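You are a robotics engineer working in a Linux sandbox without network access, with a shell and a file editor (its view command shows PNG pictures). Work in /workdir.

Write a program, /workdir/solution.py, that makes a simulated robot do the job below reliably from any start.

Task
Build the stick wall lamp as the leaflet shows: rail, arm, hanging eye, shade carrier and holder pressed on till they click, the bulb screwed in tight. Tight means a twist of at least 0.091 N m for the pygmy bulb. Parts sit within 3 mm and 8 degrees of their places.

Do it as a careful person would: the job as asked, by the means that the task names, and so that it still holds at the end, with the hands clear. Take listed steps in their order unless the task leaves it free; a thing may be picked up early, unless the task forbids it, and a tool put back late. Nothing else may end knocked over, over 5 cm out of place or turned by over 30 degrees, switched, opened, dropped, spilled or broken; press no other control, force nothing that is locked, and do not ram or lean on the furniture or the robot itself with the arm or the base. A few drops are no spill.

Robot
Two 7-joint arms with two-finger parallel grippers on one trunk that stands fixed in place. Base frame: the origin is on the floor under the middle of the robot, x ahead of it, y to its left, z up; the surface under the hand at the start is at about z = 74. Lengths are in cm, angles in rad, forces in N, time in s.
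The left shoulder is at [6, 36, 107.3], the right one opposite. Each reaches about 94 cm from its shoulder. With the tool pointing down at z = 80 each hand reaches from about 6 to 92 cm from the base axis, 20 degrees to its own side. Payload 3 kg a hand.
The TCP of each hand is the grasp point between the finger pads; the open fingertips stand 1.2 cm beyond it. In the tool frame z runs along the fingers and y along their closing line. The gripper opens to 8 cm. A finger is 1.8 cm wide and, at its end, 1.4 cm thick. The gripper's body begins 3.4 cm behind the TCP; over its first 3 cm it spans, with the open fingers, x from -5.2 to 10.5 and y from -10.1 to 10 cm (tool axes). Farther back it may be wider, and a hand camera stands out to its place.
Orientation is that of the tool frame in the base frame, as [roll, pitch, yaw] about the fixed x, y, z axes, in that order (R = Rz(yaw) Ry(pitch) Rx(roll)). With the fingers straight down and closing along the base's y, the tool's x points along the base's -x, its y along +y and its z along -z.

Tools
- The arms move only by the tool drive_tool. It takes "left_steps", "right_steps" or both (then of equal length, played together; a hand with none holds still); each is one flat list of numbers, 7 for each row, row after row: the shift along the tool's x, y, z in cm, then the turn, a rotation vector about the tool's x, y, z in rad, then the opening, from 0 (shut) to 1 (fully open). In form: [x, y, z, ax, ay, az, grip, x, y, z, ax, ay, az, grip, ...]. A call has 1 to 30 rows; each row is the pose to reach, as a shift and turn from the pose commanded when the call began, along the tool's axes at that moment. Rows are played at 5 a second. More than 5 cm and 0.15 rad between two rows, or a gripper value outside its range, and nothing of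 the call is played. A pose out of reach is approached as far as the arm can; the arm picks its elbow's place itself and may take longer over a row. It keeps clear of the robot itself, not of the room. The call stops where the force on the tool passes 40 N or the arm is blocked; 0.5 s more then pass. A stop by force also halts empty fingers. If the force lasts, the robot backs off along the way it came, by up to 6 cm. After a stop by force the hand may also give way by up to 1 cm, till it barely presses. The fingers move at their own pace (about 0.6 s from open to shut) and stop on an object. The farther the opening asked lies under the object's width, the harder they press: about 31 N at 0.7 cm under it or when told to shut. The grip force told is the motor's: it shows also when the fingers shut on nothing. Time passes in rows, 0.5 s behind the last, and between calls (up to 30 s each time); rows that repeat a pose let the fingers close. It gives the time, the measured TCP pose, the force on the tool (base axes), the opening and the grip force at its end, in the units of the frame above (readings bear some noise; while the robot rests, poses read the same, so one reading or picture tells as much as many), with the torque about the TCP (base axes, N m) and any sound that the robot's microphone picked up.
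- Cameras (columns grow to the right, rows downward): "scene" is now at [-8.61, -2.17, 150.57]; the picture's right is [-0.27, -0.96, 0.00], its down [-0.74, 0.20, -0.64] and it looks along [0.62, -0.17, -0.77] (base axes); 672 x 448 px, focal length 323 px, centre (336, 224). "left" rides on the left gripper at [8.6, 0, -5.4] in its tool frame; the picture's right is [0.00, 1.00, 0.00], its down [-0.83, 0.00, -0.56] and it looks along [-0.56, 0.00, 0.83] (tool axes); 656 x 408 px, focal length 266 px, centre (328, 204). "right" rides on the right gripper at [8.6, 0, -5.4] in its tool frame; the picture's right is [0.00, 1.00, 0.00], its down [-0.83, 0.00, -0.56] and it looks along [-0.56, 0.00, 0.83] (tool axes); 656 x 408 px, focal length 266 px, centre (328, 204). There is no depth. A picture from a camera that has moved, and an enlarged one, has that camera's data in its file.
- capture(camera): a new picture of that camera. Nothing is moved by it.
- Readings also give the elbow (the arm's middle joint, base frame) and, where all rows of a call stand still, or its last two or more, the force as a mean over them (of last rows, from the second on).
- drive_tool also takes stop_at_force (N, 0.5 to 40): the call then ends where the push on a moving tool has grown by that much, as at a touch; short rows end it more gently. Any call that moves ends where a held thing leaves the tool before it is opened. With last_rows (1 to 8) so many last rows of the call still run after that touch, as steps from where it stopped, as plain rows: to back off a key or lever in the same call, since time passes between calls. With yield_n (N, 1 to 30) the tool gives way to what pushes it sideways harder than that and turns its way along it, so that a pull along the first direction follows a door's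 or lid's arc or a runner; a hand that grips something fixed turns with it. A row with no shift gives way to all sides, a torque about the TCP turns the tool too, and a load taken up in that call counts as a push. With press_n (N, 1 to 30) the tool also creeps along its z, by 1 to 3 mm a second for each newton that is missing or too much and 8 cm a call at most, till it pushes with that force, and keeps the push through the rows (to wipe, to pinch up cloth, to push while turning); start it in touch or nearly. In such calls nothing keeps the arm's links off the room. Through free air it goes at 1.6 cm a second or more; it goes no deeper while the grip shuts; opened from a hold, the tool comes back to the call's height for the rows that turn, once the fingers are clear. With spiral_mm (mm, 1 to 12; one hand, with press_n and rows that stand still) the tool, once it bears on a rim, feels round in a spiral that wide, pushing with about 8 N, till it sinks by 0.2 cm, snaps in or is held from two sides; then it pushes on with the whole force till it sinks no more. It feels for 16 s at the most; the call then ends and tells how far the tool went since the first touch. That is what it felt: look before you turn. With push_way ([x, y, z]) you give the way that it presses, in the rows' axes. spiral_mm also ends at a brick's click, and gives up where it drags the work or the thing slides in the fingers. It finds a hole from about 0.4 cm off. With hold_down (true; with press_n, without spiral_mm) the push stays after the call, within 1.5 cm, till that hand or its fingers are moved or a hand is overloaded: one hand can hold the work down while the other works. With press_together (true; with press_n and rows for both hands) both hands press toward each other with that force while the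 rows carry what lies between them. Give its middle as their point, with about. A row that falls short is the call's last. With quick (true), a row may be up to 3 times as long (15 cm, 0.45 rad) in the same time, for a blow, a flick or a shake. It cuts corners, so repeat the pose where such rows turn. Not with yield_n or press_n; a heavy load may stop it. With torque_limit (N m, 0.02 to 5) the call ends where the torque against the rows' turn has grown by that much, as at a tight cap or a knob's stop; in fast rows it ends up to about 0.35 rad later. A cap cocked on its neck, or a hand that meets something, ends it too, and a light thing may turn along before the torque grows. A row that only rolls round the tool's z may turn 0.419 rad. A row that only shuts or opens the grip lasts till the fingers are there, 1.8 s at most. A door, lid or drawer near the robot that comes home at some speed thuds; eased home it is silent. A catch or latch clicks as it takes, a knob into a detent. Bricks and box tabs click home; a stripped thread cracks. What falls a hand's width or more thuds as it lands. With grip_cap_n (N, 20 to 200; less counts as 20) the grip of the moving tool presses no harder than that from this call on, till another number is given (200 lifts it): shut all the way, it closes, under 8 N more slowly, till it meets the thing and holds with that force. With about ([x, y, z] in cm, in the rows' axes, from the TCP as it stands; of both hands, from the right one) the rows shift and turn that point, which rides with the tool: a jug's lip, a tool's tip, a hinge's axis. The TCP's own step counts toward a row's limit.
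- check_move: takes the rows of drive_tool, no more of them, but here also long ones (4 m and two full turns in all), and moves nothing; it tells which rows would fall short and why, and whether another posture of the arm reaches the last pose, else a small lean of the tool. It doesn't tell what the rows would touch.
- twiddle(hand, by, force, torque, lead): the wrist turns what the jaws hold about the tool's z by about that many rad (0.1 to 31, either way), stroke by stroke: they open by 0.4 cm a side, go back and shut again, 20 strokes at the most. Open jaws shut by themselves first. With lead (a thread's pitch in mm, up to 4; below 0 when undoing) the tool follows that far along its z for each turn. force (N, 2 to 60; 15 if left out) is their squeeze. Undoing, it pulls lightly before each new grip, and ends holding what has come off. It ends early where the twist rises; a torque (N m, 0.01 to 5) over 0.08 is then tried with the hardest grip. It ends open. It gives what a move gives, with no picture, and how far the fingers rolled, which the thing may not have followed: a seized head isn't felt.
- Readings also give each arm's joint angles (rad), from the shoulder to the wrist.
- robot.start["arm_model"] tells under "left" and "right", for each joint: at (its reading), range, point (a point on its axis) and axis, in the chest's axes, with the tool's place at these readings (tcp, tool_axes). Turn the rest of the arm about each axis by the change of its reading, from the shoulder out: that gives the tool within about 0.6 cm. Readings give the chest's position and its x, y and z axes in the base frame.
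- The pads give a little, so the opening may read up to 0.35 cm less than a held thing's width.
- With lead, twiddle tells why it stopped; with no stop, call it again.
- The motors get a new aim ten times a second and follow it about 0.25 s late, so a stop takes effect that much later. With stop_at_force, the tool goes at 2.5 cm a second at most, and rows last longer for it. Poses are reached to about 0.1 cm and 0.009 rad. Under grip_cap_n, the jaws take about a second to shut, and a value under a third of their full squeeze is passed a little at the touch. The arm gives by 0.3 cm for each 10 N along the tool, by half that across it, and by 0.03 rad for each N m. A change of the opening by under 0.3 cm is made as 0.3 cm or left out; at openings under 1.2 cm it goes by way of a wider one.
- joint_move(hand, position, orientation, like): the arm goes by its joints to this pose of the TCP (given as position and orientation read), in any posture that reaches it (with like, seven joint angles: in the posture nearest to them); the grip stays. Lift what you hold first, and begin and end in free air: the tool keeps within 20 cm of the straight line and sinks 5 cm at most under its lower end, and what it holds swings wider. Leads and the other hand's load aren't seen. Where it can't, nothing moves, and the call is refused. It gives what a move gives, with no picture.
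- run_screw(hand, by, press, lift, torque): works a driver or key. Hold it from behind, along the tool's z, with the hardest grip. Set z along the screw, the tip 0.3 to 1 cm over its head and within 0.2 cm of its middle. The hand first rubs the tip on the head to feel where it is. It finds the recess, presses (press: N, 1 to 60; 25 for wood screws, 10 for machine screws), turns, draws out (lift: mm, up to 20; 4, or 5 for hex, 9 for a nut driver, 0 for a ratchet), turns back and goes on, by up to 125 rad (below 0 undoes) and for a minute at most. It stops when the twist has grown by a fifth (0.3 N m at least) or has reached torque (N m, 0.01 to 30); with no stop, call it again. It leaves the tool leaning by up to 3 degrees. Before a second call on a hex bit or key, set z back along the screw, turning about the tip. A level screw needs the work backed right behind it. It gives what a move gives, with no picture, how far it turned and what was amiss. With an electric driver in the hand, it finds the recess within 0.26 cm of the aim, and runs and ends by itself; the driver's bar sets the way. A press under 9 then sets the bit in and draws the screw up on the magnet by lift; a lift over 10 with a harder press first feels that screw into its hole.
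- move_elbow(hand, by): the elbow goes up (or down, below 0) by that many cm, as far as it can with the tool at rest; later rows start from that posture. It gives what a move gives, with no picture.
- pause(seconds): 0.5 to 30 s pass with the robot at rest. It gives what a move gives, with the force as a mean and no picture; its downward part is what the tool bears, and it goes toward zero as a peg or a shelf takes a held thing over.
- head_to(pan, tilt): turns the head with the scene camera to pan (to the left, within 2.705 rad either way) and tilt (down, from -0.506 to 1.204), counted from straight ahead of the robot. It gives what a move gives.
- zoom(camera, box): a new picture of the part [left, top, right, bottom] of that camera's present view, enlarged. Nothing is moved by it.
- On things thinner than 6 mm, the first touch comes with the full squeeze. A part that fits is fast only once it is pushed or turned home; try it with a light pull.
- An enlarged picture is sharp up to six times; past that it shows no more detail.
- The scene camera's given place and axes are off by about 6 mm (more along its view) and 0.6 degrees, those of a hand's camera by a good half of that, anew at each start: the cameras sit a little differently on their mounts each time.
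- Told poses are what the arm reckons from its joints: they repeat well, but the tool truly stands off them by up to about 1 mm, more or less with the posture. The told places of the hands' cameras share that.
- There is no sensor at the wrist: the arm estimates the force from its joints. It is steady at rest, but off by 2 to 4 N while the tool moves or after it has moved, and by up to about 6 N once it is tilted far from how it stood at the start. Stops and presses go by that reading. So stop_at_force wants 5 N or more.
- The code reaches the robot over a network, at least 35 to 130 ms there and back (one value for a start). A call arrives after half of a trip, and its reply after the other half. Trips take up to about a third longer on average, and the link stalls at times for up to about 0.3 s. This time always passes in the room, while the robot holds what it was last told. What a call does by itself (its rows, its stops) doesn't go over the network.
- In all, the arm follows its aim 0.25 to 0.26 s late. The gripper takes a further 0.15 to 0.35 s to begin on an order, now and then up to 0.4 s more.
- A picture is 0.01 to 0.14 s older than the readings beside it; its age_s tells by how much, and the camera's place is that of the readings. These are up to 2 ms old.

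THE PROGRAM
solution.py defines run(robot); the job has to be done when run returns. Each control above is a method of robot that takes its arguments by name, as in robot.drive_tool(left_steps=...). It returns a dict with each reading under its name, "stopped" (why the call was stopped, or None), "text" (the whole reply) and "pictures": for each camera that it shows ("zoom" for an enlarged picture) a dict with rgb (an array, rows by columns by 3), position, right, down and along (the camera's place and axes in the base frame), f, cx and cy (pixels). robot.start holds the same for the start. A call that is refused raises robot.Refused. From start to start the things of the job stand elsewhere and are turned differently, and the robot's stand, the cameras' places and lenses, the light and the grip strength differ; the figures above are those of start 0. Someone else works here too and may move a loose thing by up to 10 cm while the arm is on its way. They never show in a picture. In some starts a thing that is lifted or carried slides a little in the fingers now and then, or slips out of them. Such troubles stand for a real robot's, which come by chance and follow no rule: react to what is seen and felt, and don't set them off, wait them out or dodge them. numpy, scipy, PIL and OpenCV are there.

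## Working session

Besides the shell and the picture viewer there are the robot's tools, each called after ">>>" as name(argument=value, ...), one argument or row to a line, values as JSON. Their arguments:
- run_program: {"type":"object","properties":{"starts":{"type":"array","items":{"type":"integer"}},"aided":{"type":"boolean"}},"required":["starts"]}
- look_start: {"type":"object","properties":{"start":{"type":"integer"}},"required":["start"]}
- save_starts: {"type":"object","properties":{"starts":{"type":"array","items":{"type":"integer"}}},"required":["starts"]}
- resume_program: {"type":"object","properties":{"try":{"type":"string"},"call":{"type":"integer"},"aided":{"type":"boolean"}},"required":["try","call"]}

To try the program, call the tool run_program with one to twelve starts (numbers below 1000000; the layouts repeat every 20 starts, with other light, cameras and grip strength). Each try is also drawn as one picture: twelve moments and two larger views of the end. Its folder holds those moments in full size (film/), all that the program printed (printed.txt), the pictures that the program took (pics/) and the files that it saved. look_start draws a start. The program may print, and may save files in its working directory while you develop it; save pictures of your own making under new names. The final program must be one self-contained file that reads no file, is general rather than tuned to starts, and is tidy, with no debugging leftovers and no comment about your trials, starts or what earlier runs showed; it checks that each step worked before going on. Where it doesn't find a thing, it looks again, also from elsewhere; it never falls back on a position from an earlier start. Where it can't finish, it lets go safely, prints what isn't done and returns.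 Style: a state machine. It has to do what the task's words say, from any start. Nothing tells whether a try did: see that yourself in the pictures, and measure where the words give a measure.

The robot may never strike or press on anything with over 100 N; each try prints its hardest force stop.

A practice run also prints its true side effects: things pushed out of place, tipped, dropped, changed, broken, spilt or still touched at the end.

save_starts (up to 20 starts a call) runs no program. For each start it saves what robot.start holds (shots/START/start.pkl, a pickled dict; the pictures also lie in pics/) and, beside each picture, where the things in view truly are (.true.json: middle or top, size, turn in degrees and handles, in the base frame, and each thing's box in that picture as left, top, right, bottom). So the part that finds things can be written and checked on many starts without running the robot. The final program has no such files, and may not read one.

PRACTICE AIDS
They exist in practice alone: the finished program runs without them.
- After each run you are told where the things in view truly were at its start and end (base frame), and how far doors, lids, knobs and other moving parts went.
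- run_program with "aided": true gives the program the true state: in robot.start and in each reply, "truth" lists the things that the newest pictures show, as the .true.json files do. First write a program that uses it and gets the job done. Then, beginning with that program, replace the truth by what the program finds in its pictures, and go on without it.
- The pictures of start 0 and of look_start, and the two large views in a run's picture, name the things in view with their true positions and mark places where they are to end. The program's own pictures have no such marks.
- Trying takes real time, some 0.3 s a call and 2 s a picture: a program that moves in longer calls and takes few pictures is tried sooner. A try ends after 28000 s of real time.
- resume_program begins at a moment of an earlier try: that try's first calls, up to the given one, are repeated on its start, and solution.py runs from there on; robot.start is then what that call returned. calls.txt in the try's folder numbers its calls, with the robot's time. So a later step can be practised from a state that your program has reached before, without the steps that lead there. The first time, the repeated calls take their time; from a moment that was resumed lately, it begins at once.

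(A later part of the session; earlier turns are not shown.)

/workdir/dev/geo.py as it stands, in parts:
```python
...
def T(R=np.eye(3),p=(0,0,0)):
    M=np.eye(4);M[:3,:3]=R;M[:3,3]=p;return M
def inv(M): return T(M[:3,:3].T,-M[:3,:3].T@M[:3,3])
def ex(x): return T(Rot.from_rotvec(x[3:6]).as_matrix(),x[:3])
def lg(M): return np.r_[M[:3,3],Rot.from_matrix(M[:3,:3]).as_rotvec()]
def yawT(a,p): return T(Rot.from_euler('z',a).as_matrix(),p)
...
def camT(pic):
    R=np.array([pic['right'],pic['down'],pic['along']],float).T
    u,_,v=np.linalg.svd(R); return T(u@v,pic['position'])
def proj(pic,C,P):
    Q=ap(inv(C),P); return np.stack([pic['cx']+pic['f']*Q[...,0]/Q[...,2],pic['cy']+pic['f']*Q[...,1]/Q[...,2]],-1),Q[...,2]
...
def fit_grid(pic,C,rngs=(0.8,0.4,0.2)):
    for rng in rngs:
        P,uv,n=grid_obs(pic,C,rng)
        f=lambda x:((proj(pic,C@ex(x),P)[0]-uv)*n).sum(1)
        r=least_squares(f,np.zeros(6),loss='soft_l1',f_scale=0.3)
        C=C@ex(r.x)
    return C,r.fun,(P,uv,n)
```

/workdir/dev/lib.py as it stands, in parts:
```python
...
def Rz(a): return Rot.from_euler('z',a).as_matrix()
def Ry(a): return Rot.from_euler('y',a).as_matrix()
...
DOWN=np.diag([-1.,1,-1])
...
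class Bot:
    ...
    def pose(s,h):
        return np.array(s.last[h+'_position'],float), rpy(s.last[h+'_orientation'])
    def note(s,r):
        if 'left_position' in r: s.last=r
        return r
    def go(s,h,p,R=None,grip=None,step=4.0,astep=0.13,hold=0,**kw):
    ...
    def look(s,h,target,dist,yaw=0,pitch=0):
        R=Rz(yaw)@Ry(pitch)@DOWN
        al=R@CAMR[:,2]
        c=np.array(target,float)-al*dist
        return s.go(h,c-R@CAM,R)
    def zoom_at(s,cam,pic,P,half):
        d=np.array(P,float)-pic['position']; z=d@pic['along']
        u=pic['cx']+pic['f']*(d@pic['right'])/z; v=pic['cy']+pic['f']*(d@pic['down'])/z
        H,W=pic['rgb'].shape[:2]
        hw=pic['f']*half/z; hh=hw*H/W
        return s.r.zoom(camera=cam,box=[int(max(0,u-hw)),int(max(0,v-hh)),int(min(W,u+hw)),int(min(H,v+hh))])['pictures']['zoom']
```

```bash
cd /workdir/dev; cat > t3.py <<'EOF'
from geo import *
S=pickle.load(open('S.pkl','rb'))
B=yawT(np.radians(-92.),[50.9,-13.5,75.9])
XO={x:0.0 for x in range(-35,36,2)}
# joint refinement of each zoom camera from wide + zoom grid observations
for s in S:
    rel=inv(camT(s['pic']))@camT(s['zoom'])
    P,uv,n=s['obs'];Pz,uvz,nz=fit_grid(s['zoom'],s['C']@rel,(0.2,))[2]
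    def f(x):
        C=s['C']@ex(x)
        return np.r_[((proj(s['pic'],C,P)[0]-uv)*n).sum(1),0.5*((proj(s['zoom'],C@rel,Pz)[0]-uvz)*nz).sum(1)]
    r=least_squares(f,np.zeros(6),loss='soft_l1',f_scale=0.3)
    s['Cz']=s['C']@ex(r.x)@rel
    print(s['name'],r.x*[1,1,1,57,57,57],np.median(r.fun[len(P):]))
pickle.dump(S,open('S2.pkl','wb'))
EOF
python3 t3.py 2>/dev/null | tail -30
cat > meas.py <<'EOF'
from geo import *
def rect(pic,C,a0,a1,b0,b1,c,k,plane='xy'):
    A,Bb=np.meshgrid(np.arange(round((a1-a0)*k))/k+a0+.5/k,b1-np.arange(round((b1-b0)*k))/k-.5/k)
    P={'xy':np.stack([A,Bb,A*0+c],-1),'xz':np.stack([A,A*0+c,Bb],-1),'yz':np.stack([A*0+c,A,Bb],-1)}[plane]
    uv,_=proj(pic,C,P)
    m=cv2.remap(pic['rgb'],(uv[...,0]-.5).astype(np.float32),(uv[...,1]-.5).astype(np.float32),cv2.INTER_CUBIC)
    st=0.5 if k>=60 else 1
    for x in np.arange(np.ceil(a0*10),a1*10)/10:
        u=int(round((x-a0)*k)); big=abs(x/st-round(x/st))<1e-6
        cv2.line(m,(u,0),(u,10 if big else 4),(255,0,0))
        if big: cv2.putText(m,'%g'%x,(u-8,22),0,.35,(255,0,0))
    for y in np.arange(np.ceil(b0*10),b1*10)/10:
        v=int(round((b1-y)*k)); big=abs(y/st-round(y/st))<1e-6
        cv2.line(m,(0,v),(10 if big else 4,v),(255,0,0))
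        if big: cv2.putText(m,'%g'%y,(12,v+4),0,.35,(255,0,0))
    return m
def tri(views):
    A=np.zeros((3,3));b=np.zeros(3);L=[]
    for pic,C,(u,v) in views:
        d=C[:3,:3]@np.array([(u-pic['cx'])/pic['f'],(v-pic['cy'])/pic['f'],1]);d/=np.linalg.norm(d)
        M=np.eye(3)-np.outer(d,d);A+=M;b+=M@C[:3,3];L.append((M,C[:3,3]))
    p=np.linalg.solve(A,b)
    return p,max(np.linalg.norm(M@(p-c)) for M,c in L)
EOF
cat > t4.py <<'EOF'
from meas import *
S=pickle.load(open('S2.pkl','rb'))
def M(i0,name,*pts,cols=2):
    V=[]
    for (u,v) in pts:
        k=int(v//408)*2+int(u//656); s=S[i0+k]
        V.append((s['zoom'],s['Cz'],(656-u%656,408-v%408)))
    p,e=tri(V); print('%-28s'%name,p,'%.3f'%e)
M(0,'sq peg top',(164.5,203),(821,181),(223,707),(903,486))
M(0,'round peg top',(433,213),(1089,193),(403,551),(1059,644))
M(0,'near outer wall end top L',(226,322),(877,301),(356,750))
M(0,'near outer wall end top R',(606,337),(1276,314),(597,524))
M(0,'near outer wall foot L',(877,318),(362,770))
M(0,'far outer wall top L',(235,88),(893,105),(183,624),(1025,487))
M(0,'far outer wall top R',(615,103),(1262,117),(425,424),(1274,720))
M(0,'near inner R',(505,280),(1167,262),(496,556),(1058,746))
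M(0,'near inner R top',(506,257),(1167,243),(484,543),(1072,735))
M(0,'far inner R top',(510,153),(1163,159),(406,499),(1158,687))
M(8,'rail hole L a',(111,186),(770,180),(170,741),(881,470))
M(8,'rail hole L c',(138,216),(798,204),(214,739),(882,495))
M(8,'rail hole R a',(543,205),(1203,192),(454,490),(1142,731))
M(8,'rail hole R c',(570,235),(1232,216),(490,493),(1141,766))
M(12,'eye a',(400,176),(1062,150),(353,544),(1072,595))
M(12,'eye c',(499,278),(1161,236),(489,538),(1053,703))
M(12,'eye hole a',(426,203),(1085,172),(389,543),(1069,623))
M(12,'eye hole c',(476,252),(1134,212),(454,540),(1060,674))
M(16,'brace foot L',(216,220),(870,279),(263,783),(912,618))
M(16,'brace upright top',(1153,136),(452,448),(1086,609))
M(16,'brace upright foot',(1124,289),(434,631),(1069,783))
M(16,'stand corner',(191,241),(844,300),(248,811),(885,619))
M(20,'arm top c',(341,211),(997,113),(344,511),(994,505))
M(20,'arm shoulder near',(995,178),(369,566),(967,556))
M(20,'stand',(296,264),(951,375),(377,789),(923,747))
M(24,'carrier sq a',(177,352),(823,327),(299,806))
M(24,'carrier sq b',(497,366),(1161,338),(563,634))
M(24,'carrier sq c',(190,31),(851,64),(115,574))
M(24,'carrier hole top',(286,136),(940,112),(254,559))
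M(24,'carrier hole top2',(406,140),(1056,115),(350,505))
M(24,'carrier hole low',(293,143),(948,120),(265,562))
EOF
python3 t4.py
```

```text
peg [-0.001 -0.     0.    -0.001  0.001  0.001] -0.2945725407973835
peg [0. 0. 0. 0. 0. 0.] nan
rail [ 0.006  0.004 -0.002  0.008 -0.005  0.003] 0.011625105622467442
rail [ 0.002  0.003 -0.004  0.005  0.001  0.001] 0.024431432118357424
rail [ 0.001  0.    -0.003  0.001 -0.003 -0.002] 0.0046195195486987166
rail [ 0.002  0.003  0.001  0.006 -0.005  0.003] 0.00866978718340102
eye [ 0.001 -0.001  0.006 -0.004 -0.008  0.   ] -0.01231359587094354
eye [ 0.    -0.004  0.003 -0.003 -0.003 -0.007] -0.04513626604414402
eye [ 0.007  0.002 -0.004  0.006 -0.007 -0.001] 0.027669937995267076
eye [-0.004 -0.    -0.005 -0.005  0.012  0.005] 0.014504649479719852
brace [ 0.006  0.005  0.001  0.008 -0.007  0.   ] 0.03353706168822174
brace [ 0.003  0.    -0.    -0.001 -0.001 -0.003] 0.06651116749411225
brace [ 0.002 -0.     0.     0.001 -0.002 -0.001] 0.04680098013677268
brace [-0.001  0.002 -0.     0.004  0.003  0.002] -0.004886016689260501
arm [-0.005  0.017 -0.003  0.019  0.009  0.01 ] 0.04820496945129155
arm [-0.004 -0.004 -0.003 -0.013  0.005  0.006] 0.03073724617699913
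arm [ 0.004 -0.    -0.004 -0.    -0.    -0.002] 0.026534554185342445
arm [-0.001 -0.011 -0.006 -0.029  0.002  0.002] 0.02766999287271721
carrier [-0.003 -0.005  0.005 -0.01   0.006 -0.001] 0.0011363950094031448
carrier [-0.001 -0.004  0.003 -0.007  0.001  0.001] 0.009543831281170489
carrier [ 0.003 -0.002  0.002 -0.003 -0.005 -0.003] -0.004875203819338196
holder [-0.002  0.006  0.004  0.009  0.005 -0.002] 0.019363954277601143
holder [ 0.     0.001  0.001  0.     0.001 -0.002] 0.024771595214157758
holder [-0.001  0.002 -0.001  0.003  0.001 -0.   ] 0.004330713317153577
bulb [-0.001 -0.006 -0.004 -0.004 -0.003  0.005] -0.03535527015913997
bulb [-0.001  0.002 -0.013  0.001 -0.01  -0.003] -0.018356235046371214
bulb [-0.007 -0.005 -0.011 -0.001  0.009  0.002] -0.020087018939098353
shade [-0.007  0.006 -0.001  0.006  0.004 -0.001] 0.016309605885462992
shade [ 0.01   0.    -0.013 -0.011 -0.021 -0.011] 0.036771198928062514
shade [-0.001 -0.001  0.    -0.001  0.001  0.001] 0.0012412830044786082
sq peg top                   [-9.776  2.006  1.501] 0.027
round peg top                [-5.809  2.005  1.461] 0.005
near outer wall end top L    [-8.849  0.285  1.065] 0.065
near outer wall end top R    [-3.123  0.235  1.152] 0.019
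near outer wall foot L       [-8.845  0.245  0.625] 0.007
far outer wall top L         [-8.854  3.755  1.149] 0.034
far outer wall top R         [-3.106  3.742  1.187] 0.047
near inner R                 [-4.643  1.065  1.073] 0.031
near inner R top             [-4.635  1.355  1.133] 0.040
far inner R top              [-4.622  2.933  1.051] 0.051
rail hole L a                [-25.326  -8.255   1.798] 0.068
rail hole L c                [-24.699  -8.778   1.728] 0.054
rail hole R a                [-16.295  -8.225   1.803] 0.040
rail hole R c                [-15.727  -8.803   1.754] 0.033
eye a                        [-30.59   -3.912   1.18 ] 0.037
eye c                        [-29.412  -5.084   1.179] 0.014
eye hole a                   [-30.285  -4.214   1.167] 0.022
eye hole c                   [-29.708  -4.773   1.178] 0.019
brace foot L                 [-21.008   0.342   0.864] 0.080
brace upright top            [-16.031   0.337   5.814] 0.040
brace upright foot           [-16.023   0.353   0.814] 0.058
stand corner                 [-21.514   0.014   0.668] 0.284
arm top c                    [-29.014   6.001  11.757] 0.030
arm shoulder near            [-29.022   5.234  10.57 ] 0.034
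stand                        [-29.888   4.233   2.795] 0.327
carrier sq a                 [17.02  -9.361 -2.639] 2.900
carrier sq b                 [22.23  -9.218  3.935] 3.160
carrier sq c                 [16.389 -7.224  3.086] 3.442
carrier hole top             [17.897 -7.212  2.682] 1.260
carrier hole top2            [19.698 -7.126  4.28 ] 0.667
carrier hole low             [18.03  -7.223  2.581] 1.100
```

```bash
cd /workdir/dev; cat > t5.py <<'EOF'
from meas import *
S=pickle.load(open('S2.pkl','rb'))
def R(i,*a,**k): return rect(S[i]['zoom'],S[i]['Cz'],*a,**k)
def put(ims,name):
    W=max(i.shape[1] for i in ims)
    cv2.imwrite('../v/'+name,np.vstack([np.pad(i,((0,4),(0,W-i.shape[1]),(0,0))) for i in ims])[...,::-1])
put([R(0,-11,-2,-0.2,4.2,1.2,130),R(8,-26.5,-14.5,-9.3,-7.7,1.75,100),R(9,-26.5,-14.5,0.2,2.2,-9.0,100,plane='xz')],'a.png')
put([np.hstack([R(17,-22,-15,-0.2,7,0.3,90,plane='xz'),R(21,-31,-27,5.2,12.4,5.05,90,plane='xz')]),np.hstack([R(12,-33.5,-29,-6,-3,0.15,100),R(13,-33.5,-29,-1,2,-5.1,100,plane='xz'),R(23,4.5,7.5,9.5,12.5,-29.48,100,plane='yz')])],'b.png')
EOF
python3 t5.py
```

```text
(no output)
```

View /workdir/v/a.png

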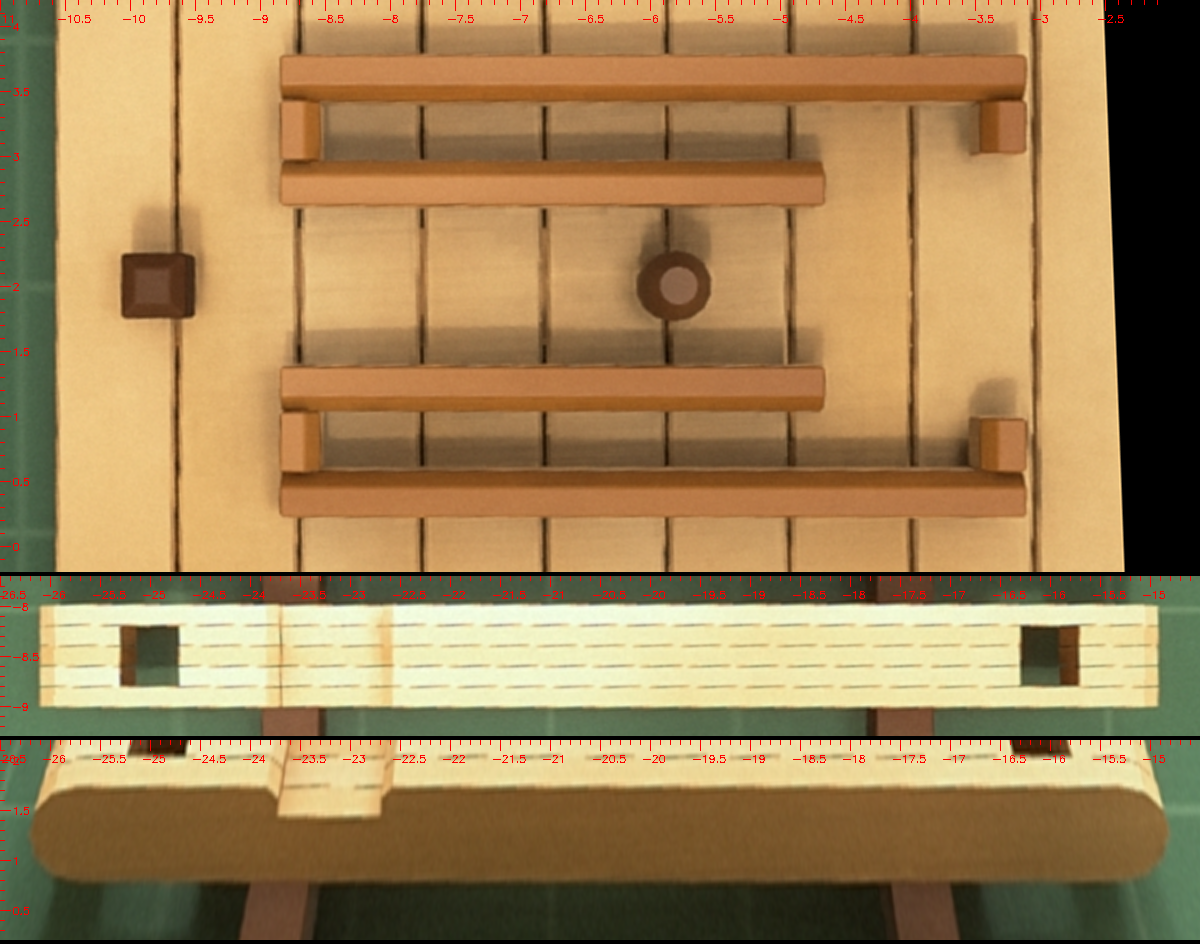

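View /workdir/v/b.png

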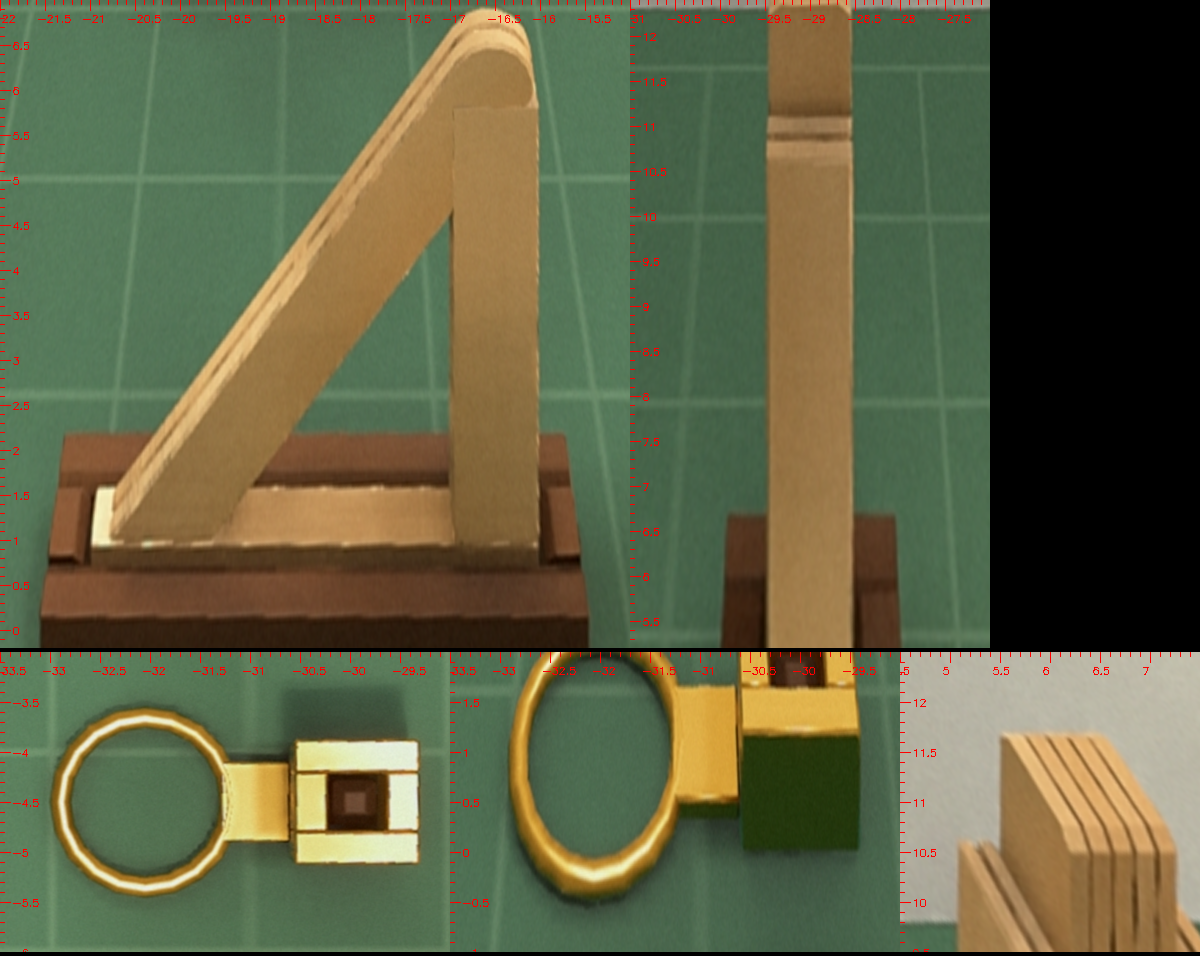

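```bash
cd /workdir/dev; cat > t6.py <<'EOF'
from geo import *
ims=[]
for s in range(20):
    d=pickle.load(open(f'../shots/{s}/start.pkl','rb'))
    o=[]
    for h in('left','right'):
        Tt=T(Rot.from_euler('xyz',d[h+'_orientation']).as_matrix(),d[h+'_position'])
        M=inv(Tt)@camT(d['pictures'][h]); o+=[M[:3,3],M[:3,2],d['pictures'][h]['f'],d['pictures'][h]['rgb'].shape[:2]]
    print(s,*o,d['pictures']['scene']['position'],d['pictures']['scene']['f'],d['head pan, tilt'],d['left_position'],d['right_position'])
    ims.append(np.vstack([cv2.resize(d['pictures']['scene']['rgb'],(300,200),interpolation=cv2.INTER_AREA),np.hstack([cv2.resize(d['pictures'][h]['rgb'],(150,93),interpolation=cv2.INTER_AREA) for h in ('left','right')])]))
cv2.imwrite('../v/a.png',np.vstack([np.hstack(ims[i*5:i*5+5]) for i in range(4)])[...,::-1])
EOF
python3 t6.py
```

```text
0 [ 8.73   0.051 -5.38 ] [-0.562  0.001  0.827] 266.2 (408, 656) [ 8.69   0.015 -5.44 ] [-0.562  0.001  0.827] 266.2 (408, 656) [ -8.61  -2.17 150.57] 322.8 [-0.271, 0.871] [61.86, 17.12, 110.36] [57.61, -36.91, 109.32]
1 [ 8.58  -0.071 -5.37 ] [-0.563  0.002  0.827] 266.2 (408, 656) [ 8.619  0.017 -5.437] [-0.563  0.002  0.827] 266.2 (408, 656) [ -8.46  -1.27 150.51] 287.7 [-0.157, 0.88] [49.96, 23.46, 103.7] [57.2, -16.14, 107.4]
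2 [ 8.58  -0.109 -5.37 ] [-0.563  0.003  0.827] 266.2 (408, 656) [ 8.6   -0.018 -5.45 ] [-0.563  0.002  0.827] 266.2 (408, 656) [ -8.46  -4.16 152.08] 253.3 [-0.483, 0.695] [53.68, 12.59, 108.58] [49.09, -29.39, 105.6]
3 [ 8.67   0.109 -5.36 ] [-0.563 -0.001  0.827] 266.2 (408, 656) [ 8.681  0.02  -5.433] [-0.563 -0.     0.826] 266.2 (408, 656) [ -8.45  -0.91 150.45] 308.9 [-0.113, 0.887] [50.55, 19.65, 101.57] [61.35, -26.26, 101.72]
4 [ 8.631  0.053 -5.393] [-0.563  0.001  0.826] 266.2 (408, 656) [ 8.67   0.041 -5.42 ] [-0.562 -0.     0.827] 266.2 (408, 656) [ -8.24  -0.47 150.7 ] 316.5 [-0.058, 0.857] [58.59, 36.17, 109.01] [59.84, -10.79, 101.77]
5 [ 8.61   0.117 -5.34 ] [-0.562 -0.002  0.827] 266.2 (408, 656) [ 8.676  0.052 -5.414] [-0.562 -0.001  0.827] 266.2 (408, 656) [ -8.2   -1.31 150.9 ] 296.2 [-0.159, 0.833] [49.97, 16.98, 103.95] [58.45, -28.36, 108.02]
6 [ 8.65   0.086 -5.39 ] [-0.562 -0.002  0.827] 266.2 (408, 656) [ 8.68  0.02 -5.46] [-0.562 -0.     0.827] 266.2 (408, 656) [ -8.75  -0.77 150.05] 256.6 [-0.099, 0.937] [59.33, 15.47, 110.13] [46.51, -27.7, 108.0]
7 [ 8.67  -0.069 -5.38 ] [-0.562  0.001  0.827] 266.2 (408, 656) [ 8.64  -0.018 -5.43 ] [-0.562 -0.001  0.827] 266.2 (408, 656) [ -8.57  -0.57 150.27] 306.2 [-0.072, 0.909] [47.65, 29.77, 104.46] [56.8, -9.55, 110.04]
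8 [ 8.74   0.066 -5.35 ] [-0.562 -0.002  0.827] 266.2 (408, 656) [ 8.69  -0.002 -5.42 ] [-0.562 -0.001  0.827] 266.2 (408, 656) [ -8.66  -0.98 150.19] 299.4 [-0.126, 0.92] [47.11, 23.69, 104.12] [57.72, -15.66, 104.78]
9 [ 8.59  -0.037 -5.38 ] [-0.563 -0.     0.827] 266.2 (408, 656) [ 8.63   0.002 -5.42 ] [-0.563  0.     0.827] 266.2 (408, 656) [ -8.16  -0.32 150.8 ] 291.9 [-0.038, 0.843] [50.52, 30.62, 106.24] [66.89, -17.03, 101.52]
10 [ 8.69  -0.072 -5.38 ] [-0.563 -0.001  0.827] 266.2 (408, 656) [ 8.66 -0.02 -5.42] [-0.563 -0.002  0.826] 266.2 (408, 656) [ -8.36  -0.02 150.51] 342.5 [-0.003, 0.88] [44.53, 27.18, 107.28] [48.23, -5.52, 99.47]
11 [ 8.64  0.06 -5.34] [-0.563  0.001  0.826] 266.2 (408, 656) [ 8.65   0.027 -5.44 ] [-0.563  0.     0.826] 266.2 (408, 656) [ -8.63  -0.25 150.16] 318.8 [-0.031, 0.923] [44.63, 28.72, 102.64] [56.09, -11.56, 99.96]
12 [ 8.749 -0.027 -5.357] [-0.562  0.001  0.827] 266.2 (408, 656) [ 8.68  -0.022 -5.45 ] [-0.562  0.001  0.827] 266.2 (408, 656) [ -8.33  -1.11 150.67] 264.8 [-0.138, 0.86] [54.1, 17.93, 109.44] [60.15, -28.63, 100.58]
13 [ 8.58  -0.019 -5.37 ] [-0.561  0.001  0.828] 266.2 (408, 656) [ 8.63   0.038 -5.41 ] [-0.561  0.     0.827] 266.2 (408, 656) [ -8.49  -0.79 150.38] 296.0 [-0.099, 0.895] [52.54, 28.01, 100.85] [49.23, -25.26, 110.24]
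14 [ 8.74   0.084 -5.39 ] [-0.563  0.002  0.826] 266.2 (408, 656) [ 8.7    0.006 -5.43 ] [-0.563  0.     0.827] 266.2 (408, 656) [ -8.73  -1.05 150.13] 287.5 [-0.136, 0.927] [64.5, 19.96, 106.28] [54.09, -32.39, 110.41]
15 [ 8.711  0.056 -5.383] [-0.564 -0.     0.826] 266.2 (408, 656) [ 8.71  -0.012 -5.4  ] [-0.563  0.     0.826] 266.2 (408, 656) [ -8.09  -0.35 150.91] 257.2 [-0.042, 0.831] [54.02, 22.37, 105.54] [51.35, -14.39, 100.79]
16 [ 8.76   0.041 -5.36 ] [-0.561 -0.001  0.828] 266.2 (408, 656) [ 8.69   0.002 -5.43 ] [-0.56  -0.001  0.828] 266.2 (408, 656) [ -8.49  -3.63 151.57] 274.2 [-0.429, 0.754] [55.64, 20.85, 100.65] [52.24, -29.78, 105.34]
17 [ 8.619  0.076 -5.357] [-0.563  0.001  0.826] 266.2 (408, 656) [ 8.671  0.06  -5.423] [-0.564  0.     0.826] 266.2 (408, 656) [ -8.61  -0.08 150.18] 316.7 [-0.01, 0.922] [46.93, 25.05, 104.75] [51.02, -17.46, 102.38]
18 [ 8.67   0.063 -5.37 ] [-0.562 -0.     0.827] 266.2 (408, 656) [ 8.68   0.018 -5.41 ] [-0.562 -0.001  0.827] 266.2 (408, 656) [ -8.76  -1.34 150.13] 281.0 [-0.175, 0.927] [63.34, 27.82, 106.05] [59.59, -24.91, 100.69]
19 [ 8.76   0.073 -5.36 ] [-0.563 -0.     0.827] 266.2 (408, 656) [ 8.721 -0.011 -5.433] [-0.563 -0.001  0.827] 266.2 (408, 656) [ -8.25  -0.89 150.74] 328.2 [-0.108, 0.852] [59.28, 25.7, 102.78] [47.51, -20.93, 101.64]
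```

View /workdir/v/a.png

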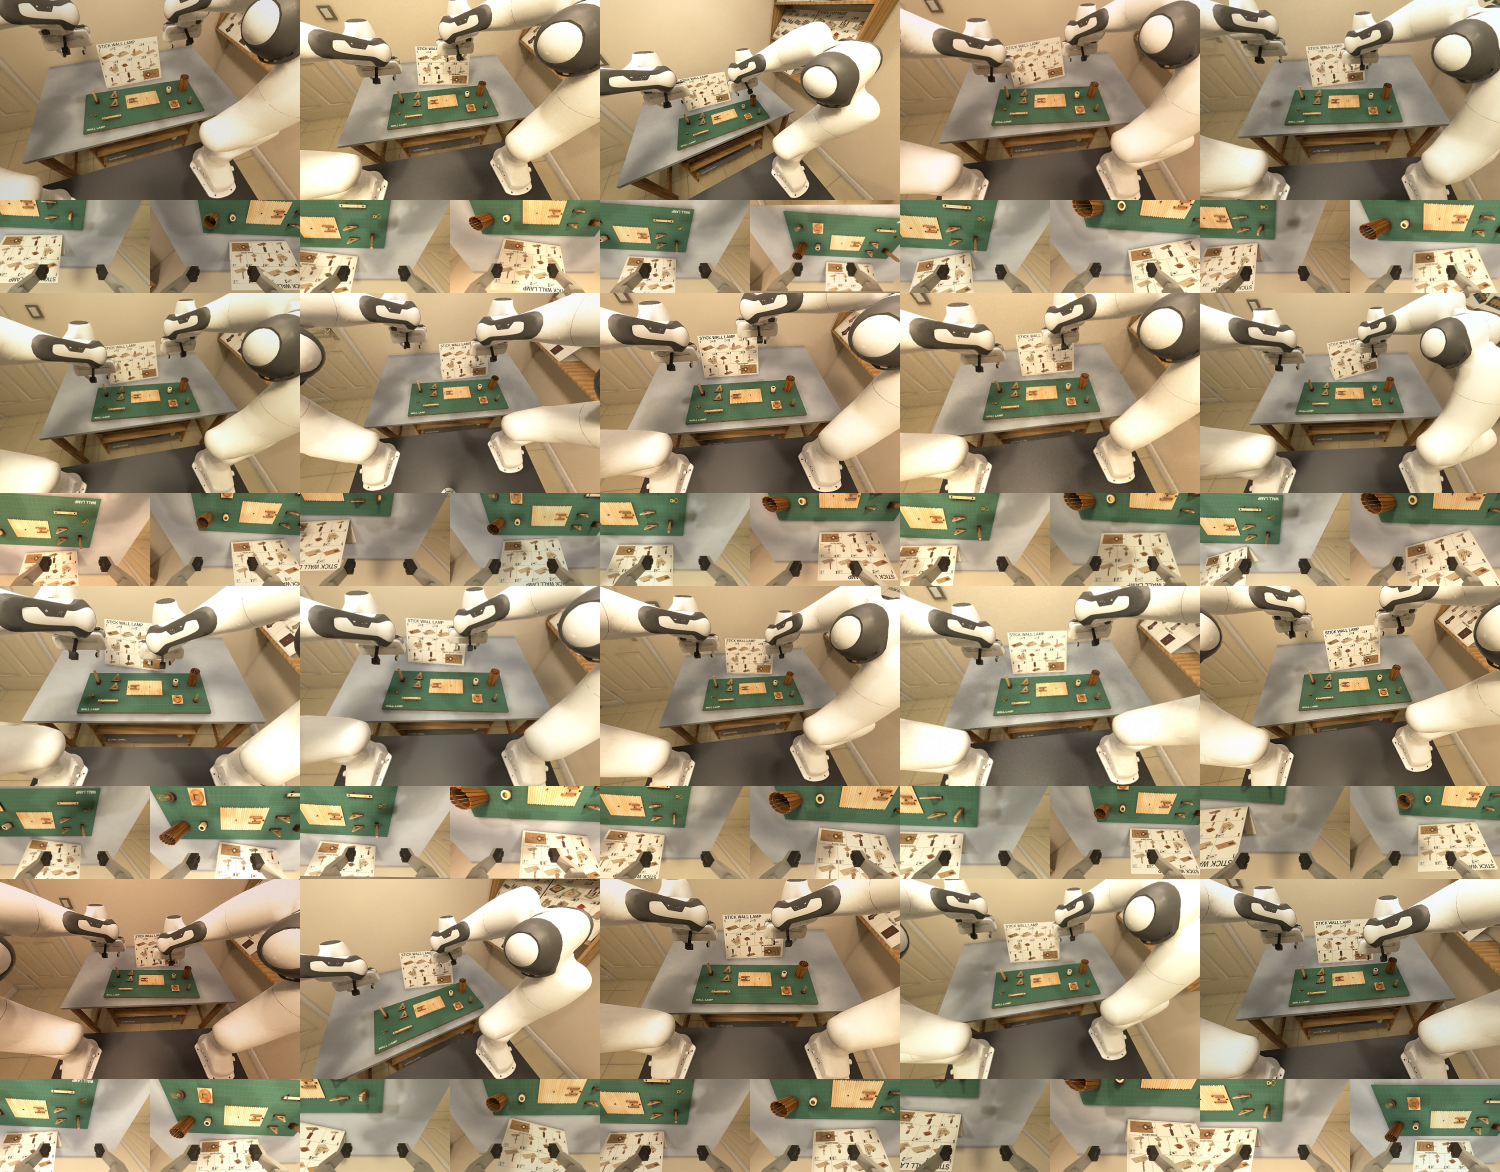

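```bash
cd /workdir/dev; cat > t7.py <<'EOF'
from geo import *
S=pickle.load(open('S2.pkl','rb'))
for s in S:
    Tt=T(s['pose'][1],s['pose'][0])
    M=inv(Tt)@camT(s['pic']); print(s['h'],s['name'],M[:3,3],M[:3,2],M[:3,0],lg(inv(camT(s['pic']))@camT(s['zoom']))*[1,1,1,57,57,57])
EOF
python3 t7.py
```

```text
left slots [ 8.744  0.068 -5.336] [-0.563  0.001  0.826] [0.002 1.    0.   ] [ 0.     0.     0.     0.    -0.     0.003]
left slots [ 8.771  0.066 -5.362] [-0.563  0.001  0.827] [ 0.001  1.    -0.001] [0. 0. 0. 0. 0. 0.]
left slots [ 8.768 -0.007 -5.404] [-0.562  0.001  0.827] [ 0.     1.    -0.001] [ 0.     0.     0.     0.    -0.002 -0.002]
left slots [ 8.641  0.104 -5.371] [-0.562  0.001  0.827] [ 0.001  1.    -0.   ] [0.    0.    0.    0.001 0.    0.002]
left peg [ 8.732  0.063 -5.323] [-0.563 -0.     0.827] [0.001 1.    0.001] [ 0.     0.     0.    -0.003 -0.003  0.   ]
left peg [ 8.72   0.072 -5.39 ] [-0.562  0.001  0.827] [ 0.001  1.    -0.   ] [ 0.     0.     0.    -0.    -0.    -0.003]
left peg [ 8.74  -0.025 -5.379] [-0.562  0.002  0.827] [ 0.001  1.    -0.001] [0. 0. 0. 0. 0. 0.]
left peg [ 8.652  0.113 -5.354] [-0.563  0.001  0.826] [ 0.001  1.    -0.   ] [0.    0.    0.    0.001 0.004 0.002]
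left rail [ 8.722  0.073 -5.34 ] [-0.562  0.001  0.827] [ 0.001  1.    -0.   ] [0. 0. 0. 0. 0. 0.]
left rail [ 8.74   0.062 -5.377] [-0.563  0.001  0.827] [ 0.002  1.    -0.   ] [ 0.     0.     0.    -0.    -0.004  0.002]
left rail [ 8.778 -0.007 -5.396] [-0.563 -0.001  0.826] [0.    1.    0.001] [ 0.     0.     0.     0.     0.001 -0.001]
left rail [ 8.651  0.089 -5.362] [-0.562  0.001  0.827] [ 0.001  1.    -0.   ] [0. 0. 0. 0. 0. 0.]
left eye [ 8.746  0.095 -5.305] [-0.564  0.     0.826] [0.001 1.    0.   ] [0. 0. 0. 0. 0. 0.]
left eye [ 8.719  0.057 -5.367] [-0.562  0.     0.827] [0.001 1.    0.   ] [ 0.     0.     0.    -0.    -0.003  0.003]
left eye [ 8.768 -0.007 -5.39 ] [-0.562  0.001  0.827] [ 0.001  1.    -0.   ] [0. 0. 0. 0. 0. 0.]
left eye [ 8.654  0.1   -5.389] [-0.561  0.001  0.828] [ 0.001  1.    -0.001] [ 0.     0.     0.     0.    -0.007 -0.   ]
left brace [ 8.746  0.075 -5.326] [-0.563  0.     0.827] [0.001 1.    0.   ] [ 0.     0.     0.    -0.    -0.    -0.006]
left brace [ 8.71   0.079 -5.4  ] [-0.562  0.     0.827] [0.001 1.    0.   ] [ 0.     0.     0.    -0.002 -0.     0.   ]
left brace [ 8.732 -0.021 -5.372] [-0.562  0.001  0.827] [ 0.001  1.    -0.001] [ 0.     0.     0.     0.    -0.001  0.006]
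left brace [ 8.668  0.083 -5.371] [-0.562  0.001  0.827] [ 0.001  1.    -0.001] [ 0.     0.     0.     0.    -0.001  0.002]
left arm [ 8.719  0.071 -5.317] [-0.562 -0.     0.827] [0.002 1.    0.001] [ 0.    -0.01  -0.    -0.006 -0.     0.006]
left arm [ 8.74   0.044 -5.36 ] [-0.563  0.     0.827] [0. 1. 0.] [0.01 0.   0.   0.   0.   0.  ]
left arm [ 8.752 -0.015 -5.399] [-0.563  0.001  0.827] [ 0.001  1.    -0.001] [-0.006  0.006  0.005  0.002 -0.005  0.007]
left arm [ 8.643  0.103 -5.369] [-0.563 -0.001  0.827] [0.001 1.    0.001] [ 0.     0.     0.     0.002 -0.002 -0.   ]
right carrier [ 8.747  0.01  -5.408] [-0.562  0.     0.827] [0.002 1.    0.001] [0. 0. 0. 0. 0. 0.]
right carrier [ 8.68  -0.01  -5.462] [-0.562  0.001  0.827] [0.002 1.    0.   ] [ 0.     0.     0.    -0.002  0.     0.   ]
right carrier [ 8.694  0.044 -5.45 ] [-0.563  0.001  0.827] [ 0.001  1.    -0.   ] [0. 0. 0. 0. 0. 0.]
right holder [ 8.752 -0.016 -5.371] [-0.564 -0.001  0.826] [0.001 1.    0.001] [-0.   -0.   -0.01  0.    0.    0.  ]
right holder [ 8.699  0.042 -5.407] [-0.562  0.     0.827] [0.002 1.    0.001] [0. 0. 0. 0. 0. 0.]
right holder [ 8.692  0.035 -5.451] [-0.562  0.001  0.827] [ 0.001  1.    -0.   ] [0. 0. 0. 0. 0. 0.]
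right bulb [ 8.728 -0.027 -5.386] [-0.562  0.001  0.827] [ 0.001  1.    -0.   ] [ 0.     0.     0.     0.     0.    -0.006]
right bulb [ 8.72  -0.014 -5.45 ] [-0.562  0.001  0.827] [ 0.001  1.    -0.   ] [0.    0.    0.    0.002 0.001 0.004]
right bulb [ 8.701  0.039 -5.436] [-0.563  0.001  0.826] [ 0.001  1.    -0.   ] [0. 0. 0. 0. 0. 0.]
right shade [ 8.761 -0.002 -5.399] [-0.562  0.     0.827] [0.002 1.    0.001] [0. 0. 0. 0. 0. 0.]
right shade [ 8.701 -0.022 -5.413] [-0.563  0.001  0.826] [ 0.     1.    -0.001] [0. 0. 0. 0. 0. 0.]
right shade [ 8.677  0.062 -5.425] [-0.562 -0.     0.827] [0.001 1.    0.001] [0. 0. 0. 0. 0. 0.]
```

```bash
cd /workdir/dev; cat > t5.py <<'EOF'
from meas import *
S=pickle.load(open('S2.pkl','rb'))
def R(i,*a,**k): return rect(S[i]['zoom'],S[i]['Cz'],*a,**k)
def row(ims):
    H=max(i.shape[0] for i in ims)
    return np.hstack([np.pad(i,((0,H-i.shape[0]),(0,4),(0,0))) for i in ims])
def put(ims,name):
    W=max(i.shape[1] for i in ims)
    cv2.imwrite('../v/'+name,np.vstack([np.pad(i,((0,4),(0,W-i.shape[1]),(0,0))) for i in ims])[...,::-1])
def M(name,*pts):
    p,e=tri([(S[i]['zoom'],S[i]['Cz'],(656-u%656,408-v%408)) for i,u,v in pts]); print('%-28s'%name,p,'%.3f'%e)
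M('carrier sq a',(24,177,352),(25,823,327))
M('carrier sq b',(24,497,366),(25,1161,338))
M('carrier sq c',(24,190,31),(25,851,64))
M('carrier hole top',(24,286,136),(25,940,112))
M('carrier hole top2',(24,406,140),(25,1056,115))
M('carrier hole low',(24,293,143),(25,948,120))
M('holder top',(27,996,597),(28,334,913),(29,993,910))
M('holder stand',(27,886,699),(28,221,1132))
M('holder stand',(27,1096,707),(28,438,1139))
M('bulb cap',(30,338,194),(31,999,217),(32,338,622))
M('bulb stand',(30,339,193),(31,999,233),(32,338,640))
M('shade ring',(33,990,607),(34,333,947),(35,988,941))
put([row([R(24,15.5,22.5,-11,-4,2.6,85),R(25,15.5,22.5,-0.5,6.5,-10.4,85,plane='xz')]),row([R(28,17,21,-1.5,6,4.5,70,plane='xz'),R(27,17,21,2.5,6.5,4.4,90),R(31,27.5,31.5,-1,7,-7.5,70,plane='xz'),R(33,26.3,32.7,2.3,8.7,10.4,55)])],'a.png')
EOF
python3 t5.py
```

```text
carrier sq a                 [ 16.132 -10.38    1.625] 0.012
carrier sq b                 [ 21.897 -10.38    1.603] 0.003
carrier sq c                 [16.113 -4.602  1.613] 0.009
carrier hole top             [17.954 -6.461  2.621] 0.010
carrier hole top2            [20.036 -6.439  2.596] 0.009
carrier hole low             [18.09  -6.573  2.537] 0.002
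holder top                   [19.001  4.505  4.392] 0.004
holder stand                 [17.357  2.862  1.007] 0.000
holder stand                 [20.651  2.872  0.992] 0.009
bulb cap                     [29.494 -7.499  2.284] 0.011
bulb stand                   [29.505 -7.484  1.696] 0.009
shade ring                   [29.499  5.507 10.32 ] 0.018
```

View /workdir/v/a.png

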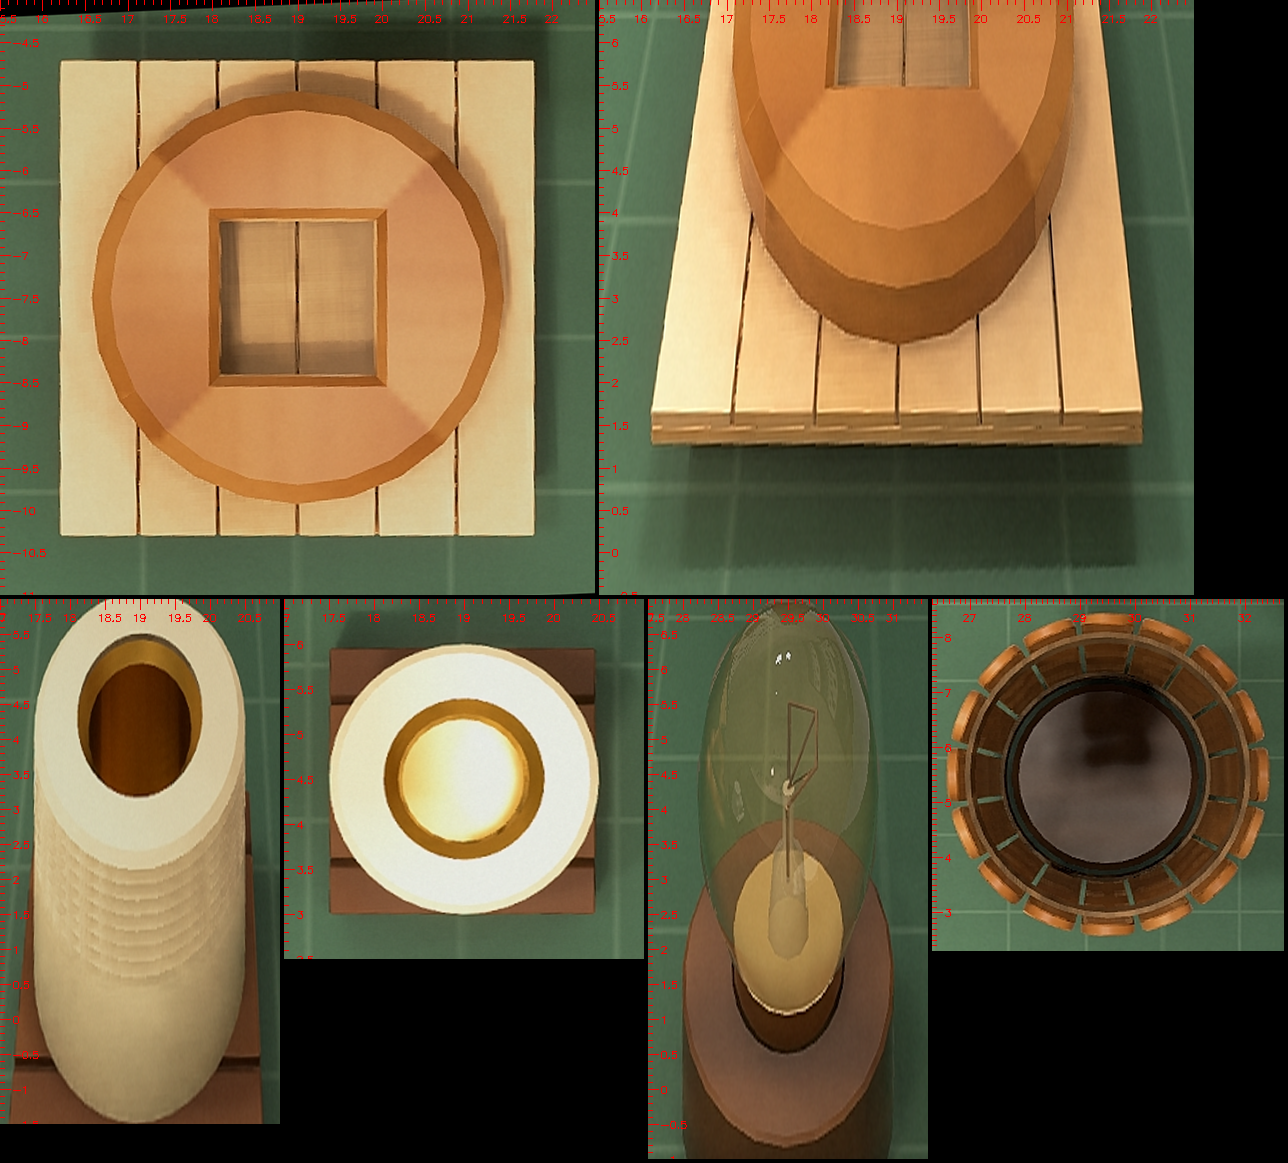

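```bash
cd /workdir; cat >> dev/lib.py <<'EOF'
def TT(R=np.eye(3),p=(0,0,0)):
    M=np.eye(4);M[:3,:3]=R;M[:3,3]=p;return M
def ex(x): return TT(Rot.from_rotvec(x[3:6]).as_matrix(),x[:3])
B0=TT(Rz(np.radians(-92.)),[50.9,-13.5,75.9])
BB={'left':B0@np.linalg.inv(ex(np.array([0.105,0.112,0.003,0.0004,-0.0005,0.0075]))),'right':B0@np.linalg.inv(ex(np.array([0.055,0.099,-0.136,0.0007,0.0007,0.0074])))}
class Bot2(Bot):
    def bgo(s,h,p,yaw,pitch=0,n=1,**kw):
        B=BB[h]
        for i in range(n):
            r=s.go(h,B[:3,:3]@np.array(p,float)+B[:3,3],B[:3,:3]@Rz(yaw)@Ry(pitch)@DOWN,**kw)
        return r
    def where(s,h):
        p,R=s.pose(h);B=BB[h]
        return B[:3,:3].T@(p-B[:3,3])
    def rows(s,h,rows,**kw):
        r=s.note(s.r.drive_tool(**{h+'_steps':[float(x) for row in rows for x in row]},**kw))
        s.grip[h]=rows[-1][6]
        print('rows',h,kw,'at',s.where(h),'F',r[h+'_force'],'T',r[h+'_torque'],'gap',r[h+'_finger_gap'],r[h+'_grasp_force'],'stop',r['stopped'],'t',r['t'],{k:v for k,v in r.items() if not k.startswith(('left','right','chest','head','text','pictures','truth','t','stopped'))})
        return r
    def setgrip(s,h,g,**kw): return s.rows(h,[[0,0,0,0,0,0,g]]*2,**kw)
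    def shot(s,h,name,P,half):
        s.note(s.r.pause(seconds=0.5))
        pic=s.r.capture(camera=h)['pictures'][h]
        B=BB[h]
        z=s.zoom_at(h,pic,B[:3,:3]@np.array(P,float)+B[:3,3],half)
        s.log.append(dict(name=name,h=h,pic=pic,zoom=z,pose={k:s.pose(k) for k in('left','right')}))
        pickle.dump(s.log,open('shots.pkl','wb'))
    def blook(s,h,P,dist,yaw,pitch):
        B=BB[h]; return s.look(h,B[:3,:3]@np.array(P,float)+B[:3,3],dist,yaw-np.radians(92.43),pitch)
EOF
cat > dev/e1.py <<'EOF'
def run(robot):
    b=Bot2(robot)
    L='left';Rr='right'
    b.bgo(L,[-20.5,-8.5,20],0,grip=0.4)
    b.blook(Rr,[-5,2,14],30,np.pi,-0.8)
    b.bgo(L,[-20.5,-8.5,4],0)
    b.bgo(L,[-20.5,-8.5,1.7],0,n=2)
    b.shot(L,'pre',[-20.5,-8.5,1.3],6)
    r=b.setgrip(L,0); print(r['text'])
    b.bgo(L,[-20.5,-8.5,14],0)
    b.bgo(L,[-5,2,14],0)
    b.shot(Rr,'rail held',[-5,2,15],7)
    b.bgo(L,[-5,2,14],np.pi/2)
    b.shot(Rr,'rail held',[-5,2,15],9)
    b.bgo(L,[-1.3,2,3.0],0,n=4)
    b.shot(L,'over',[-1.3,2,1.3],6)
    r=b.rows(L,[[0,0,0.2*i,0,0,0,0] for i in range(1,11)],stop_at_force=8); print(r['text'])
    b.shot(L,'touch',[-1.3,2,1.3],6)
    r=b.rows(L,[[0,0,0,0,0,0,0]]*10,press_n=20); print(r['text'])
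    b.shot(L,'press',[-1.3,2,1.3],6)
    r=b.rows(L,[[0,0,0,0,0,0,0]]*10,press_n=30); print(r['text'])
    b.shot(L,'press',[-1.3,2,1.3],6)
    b.setgrip(L,0.3)
    b.bgo(L,[-1.3,2,12],0)
    b.shot(L,'after',[-1.3,2,1.3],8)
EOF
cat dev/lib.py dev/e1.py > solution.py
```

```text
(no output)
```

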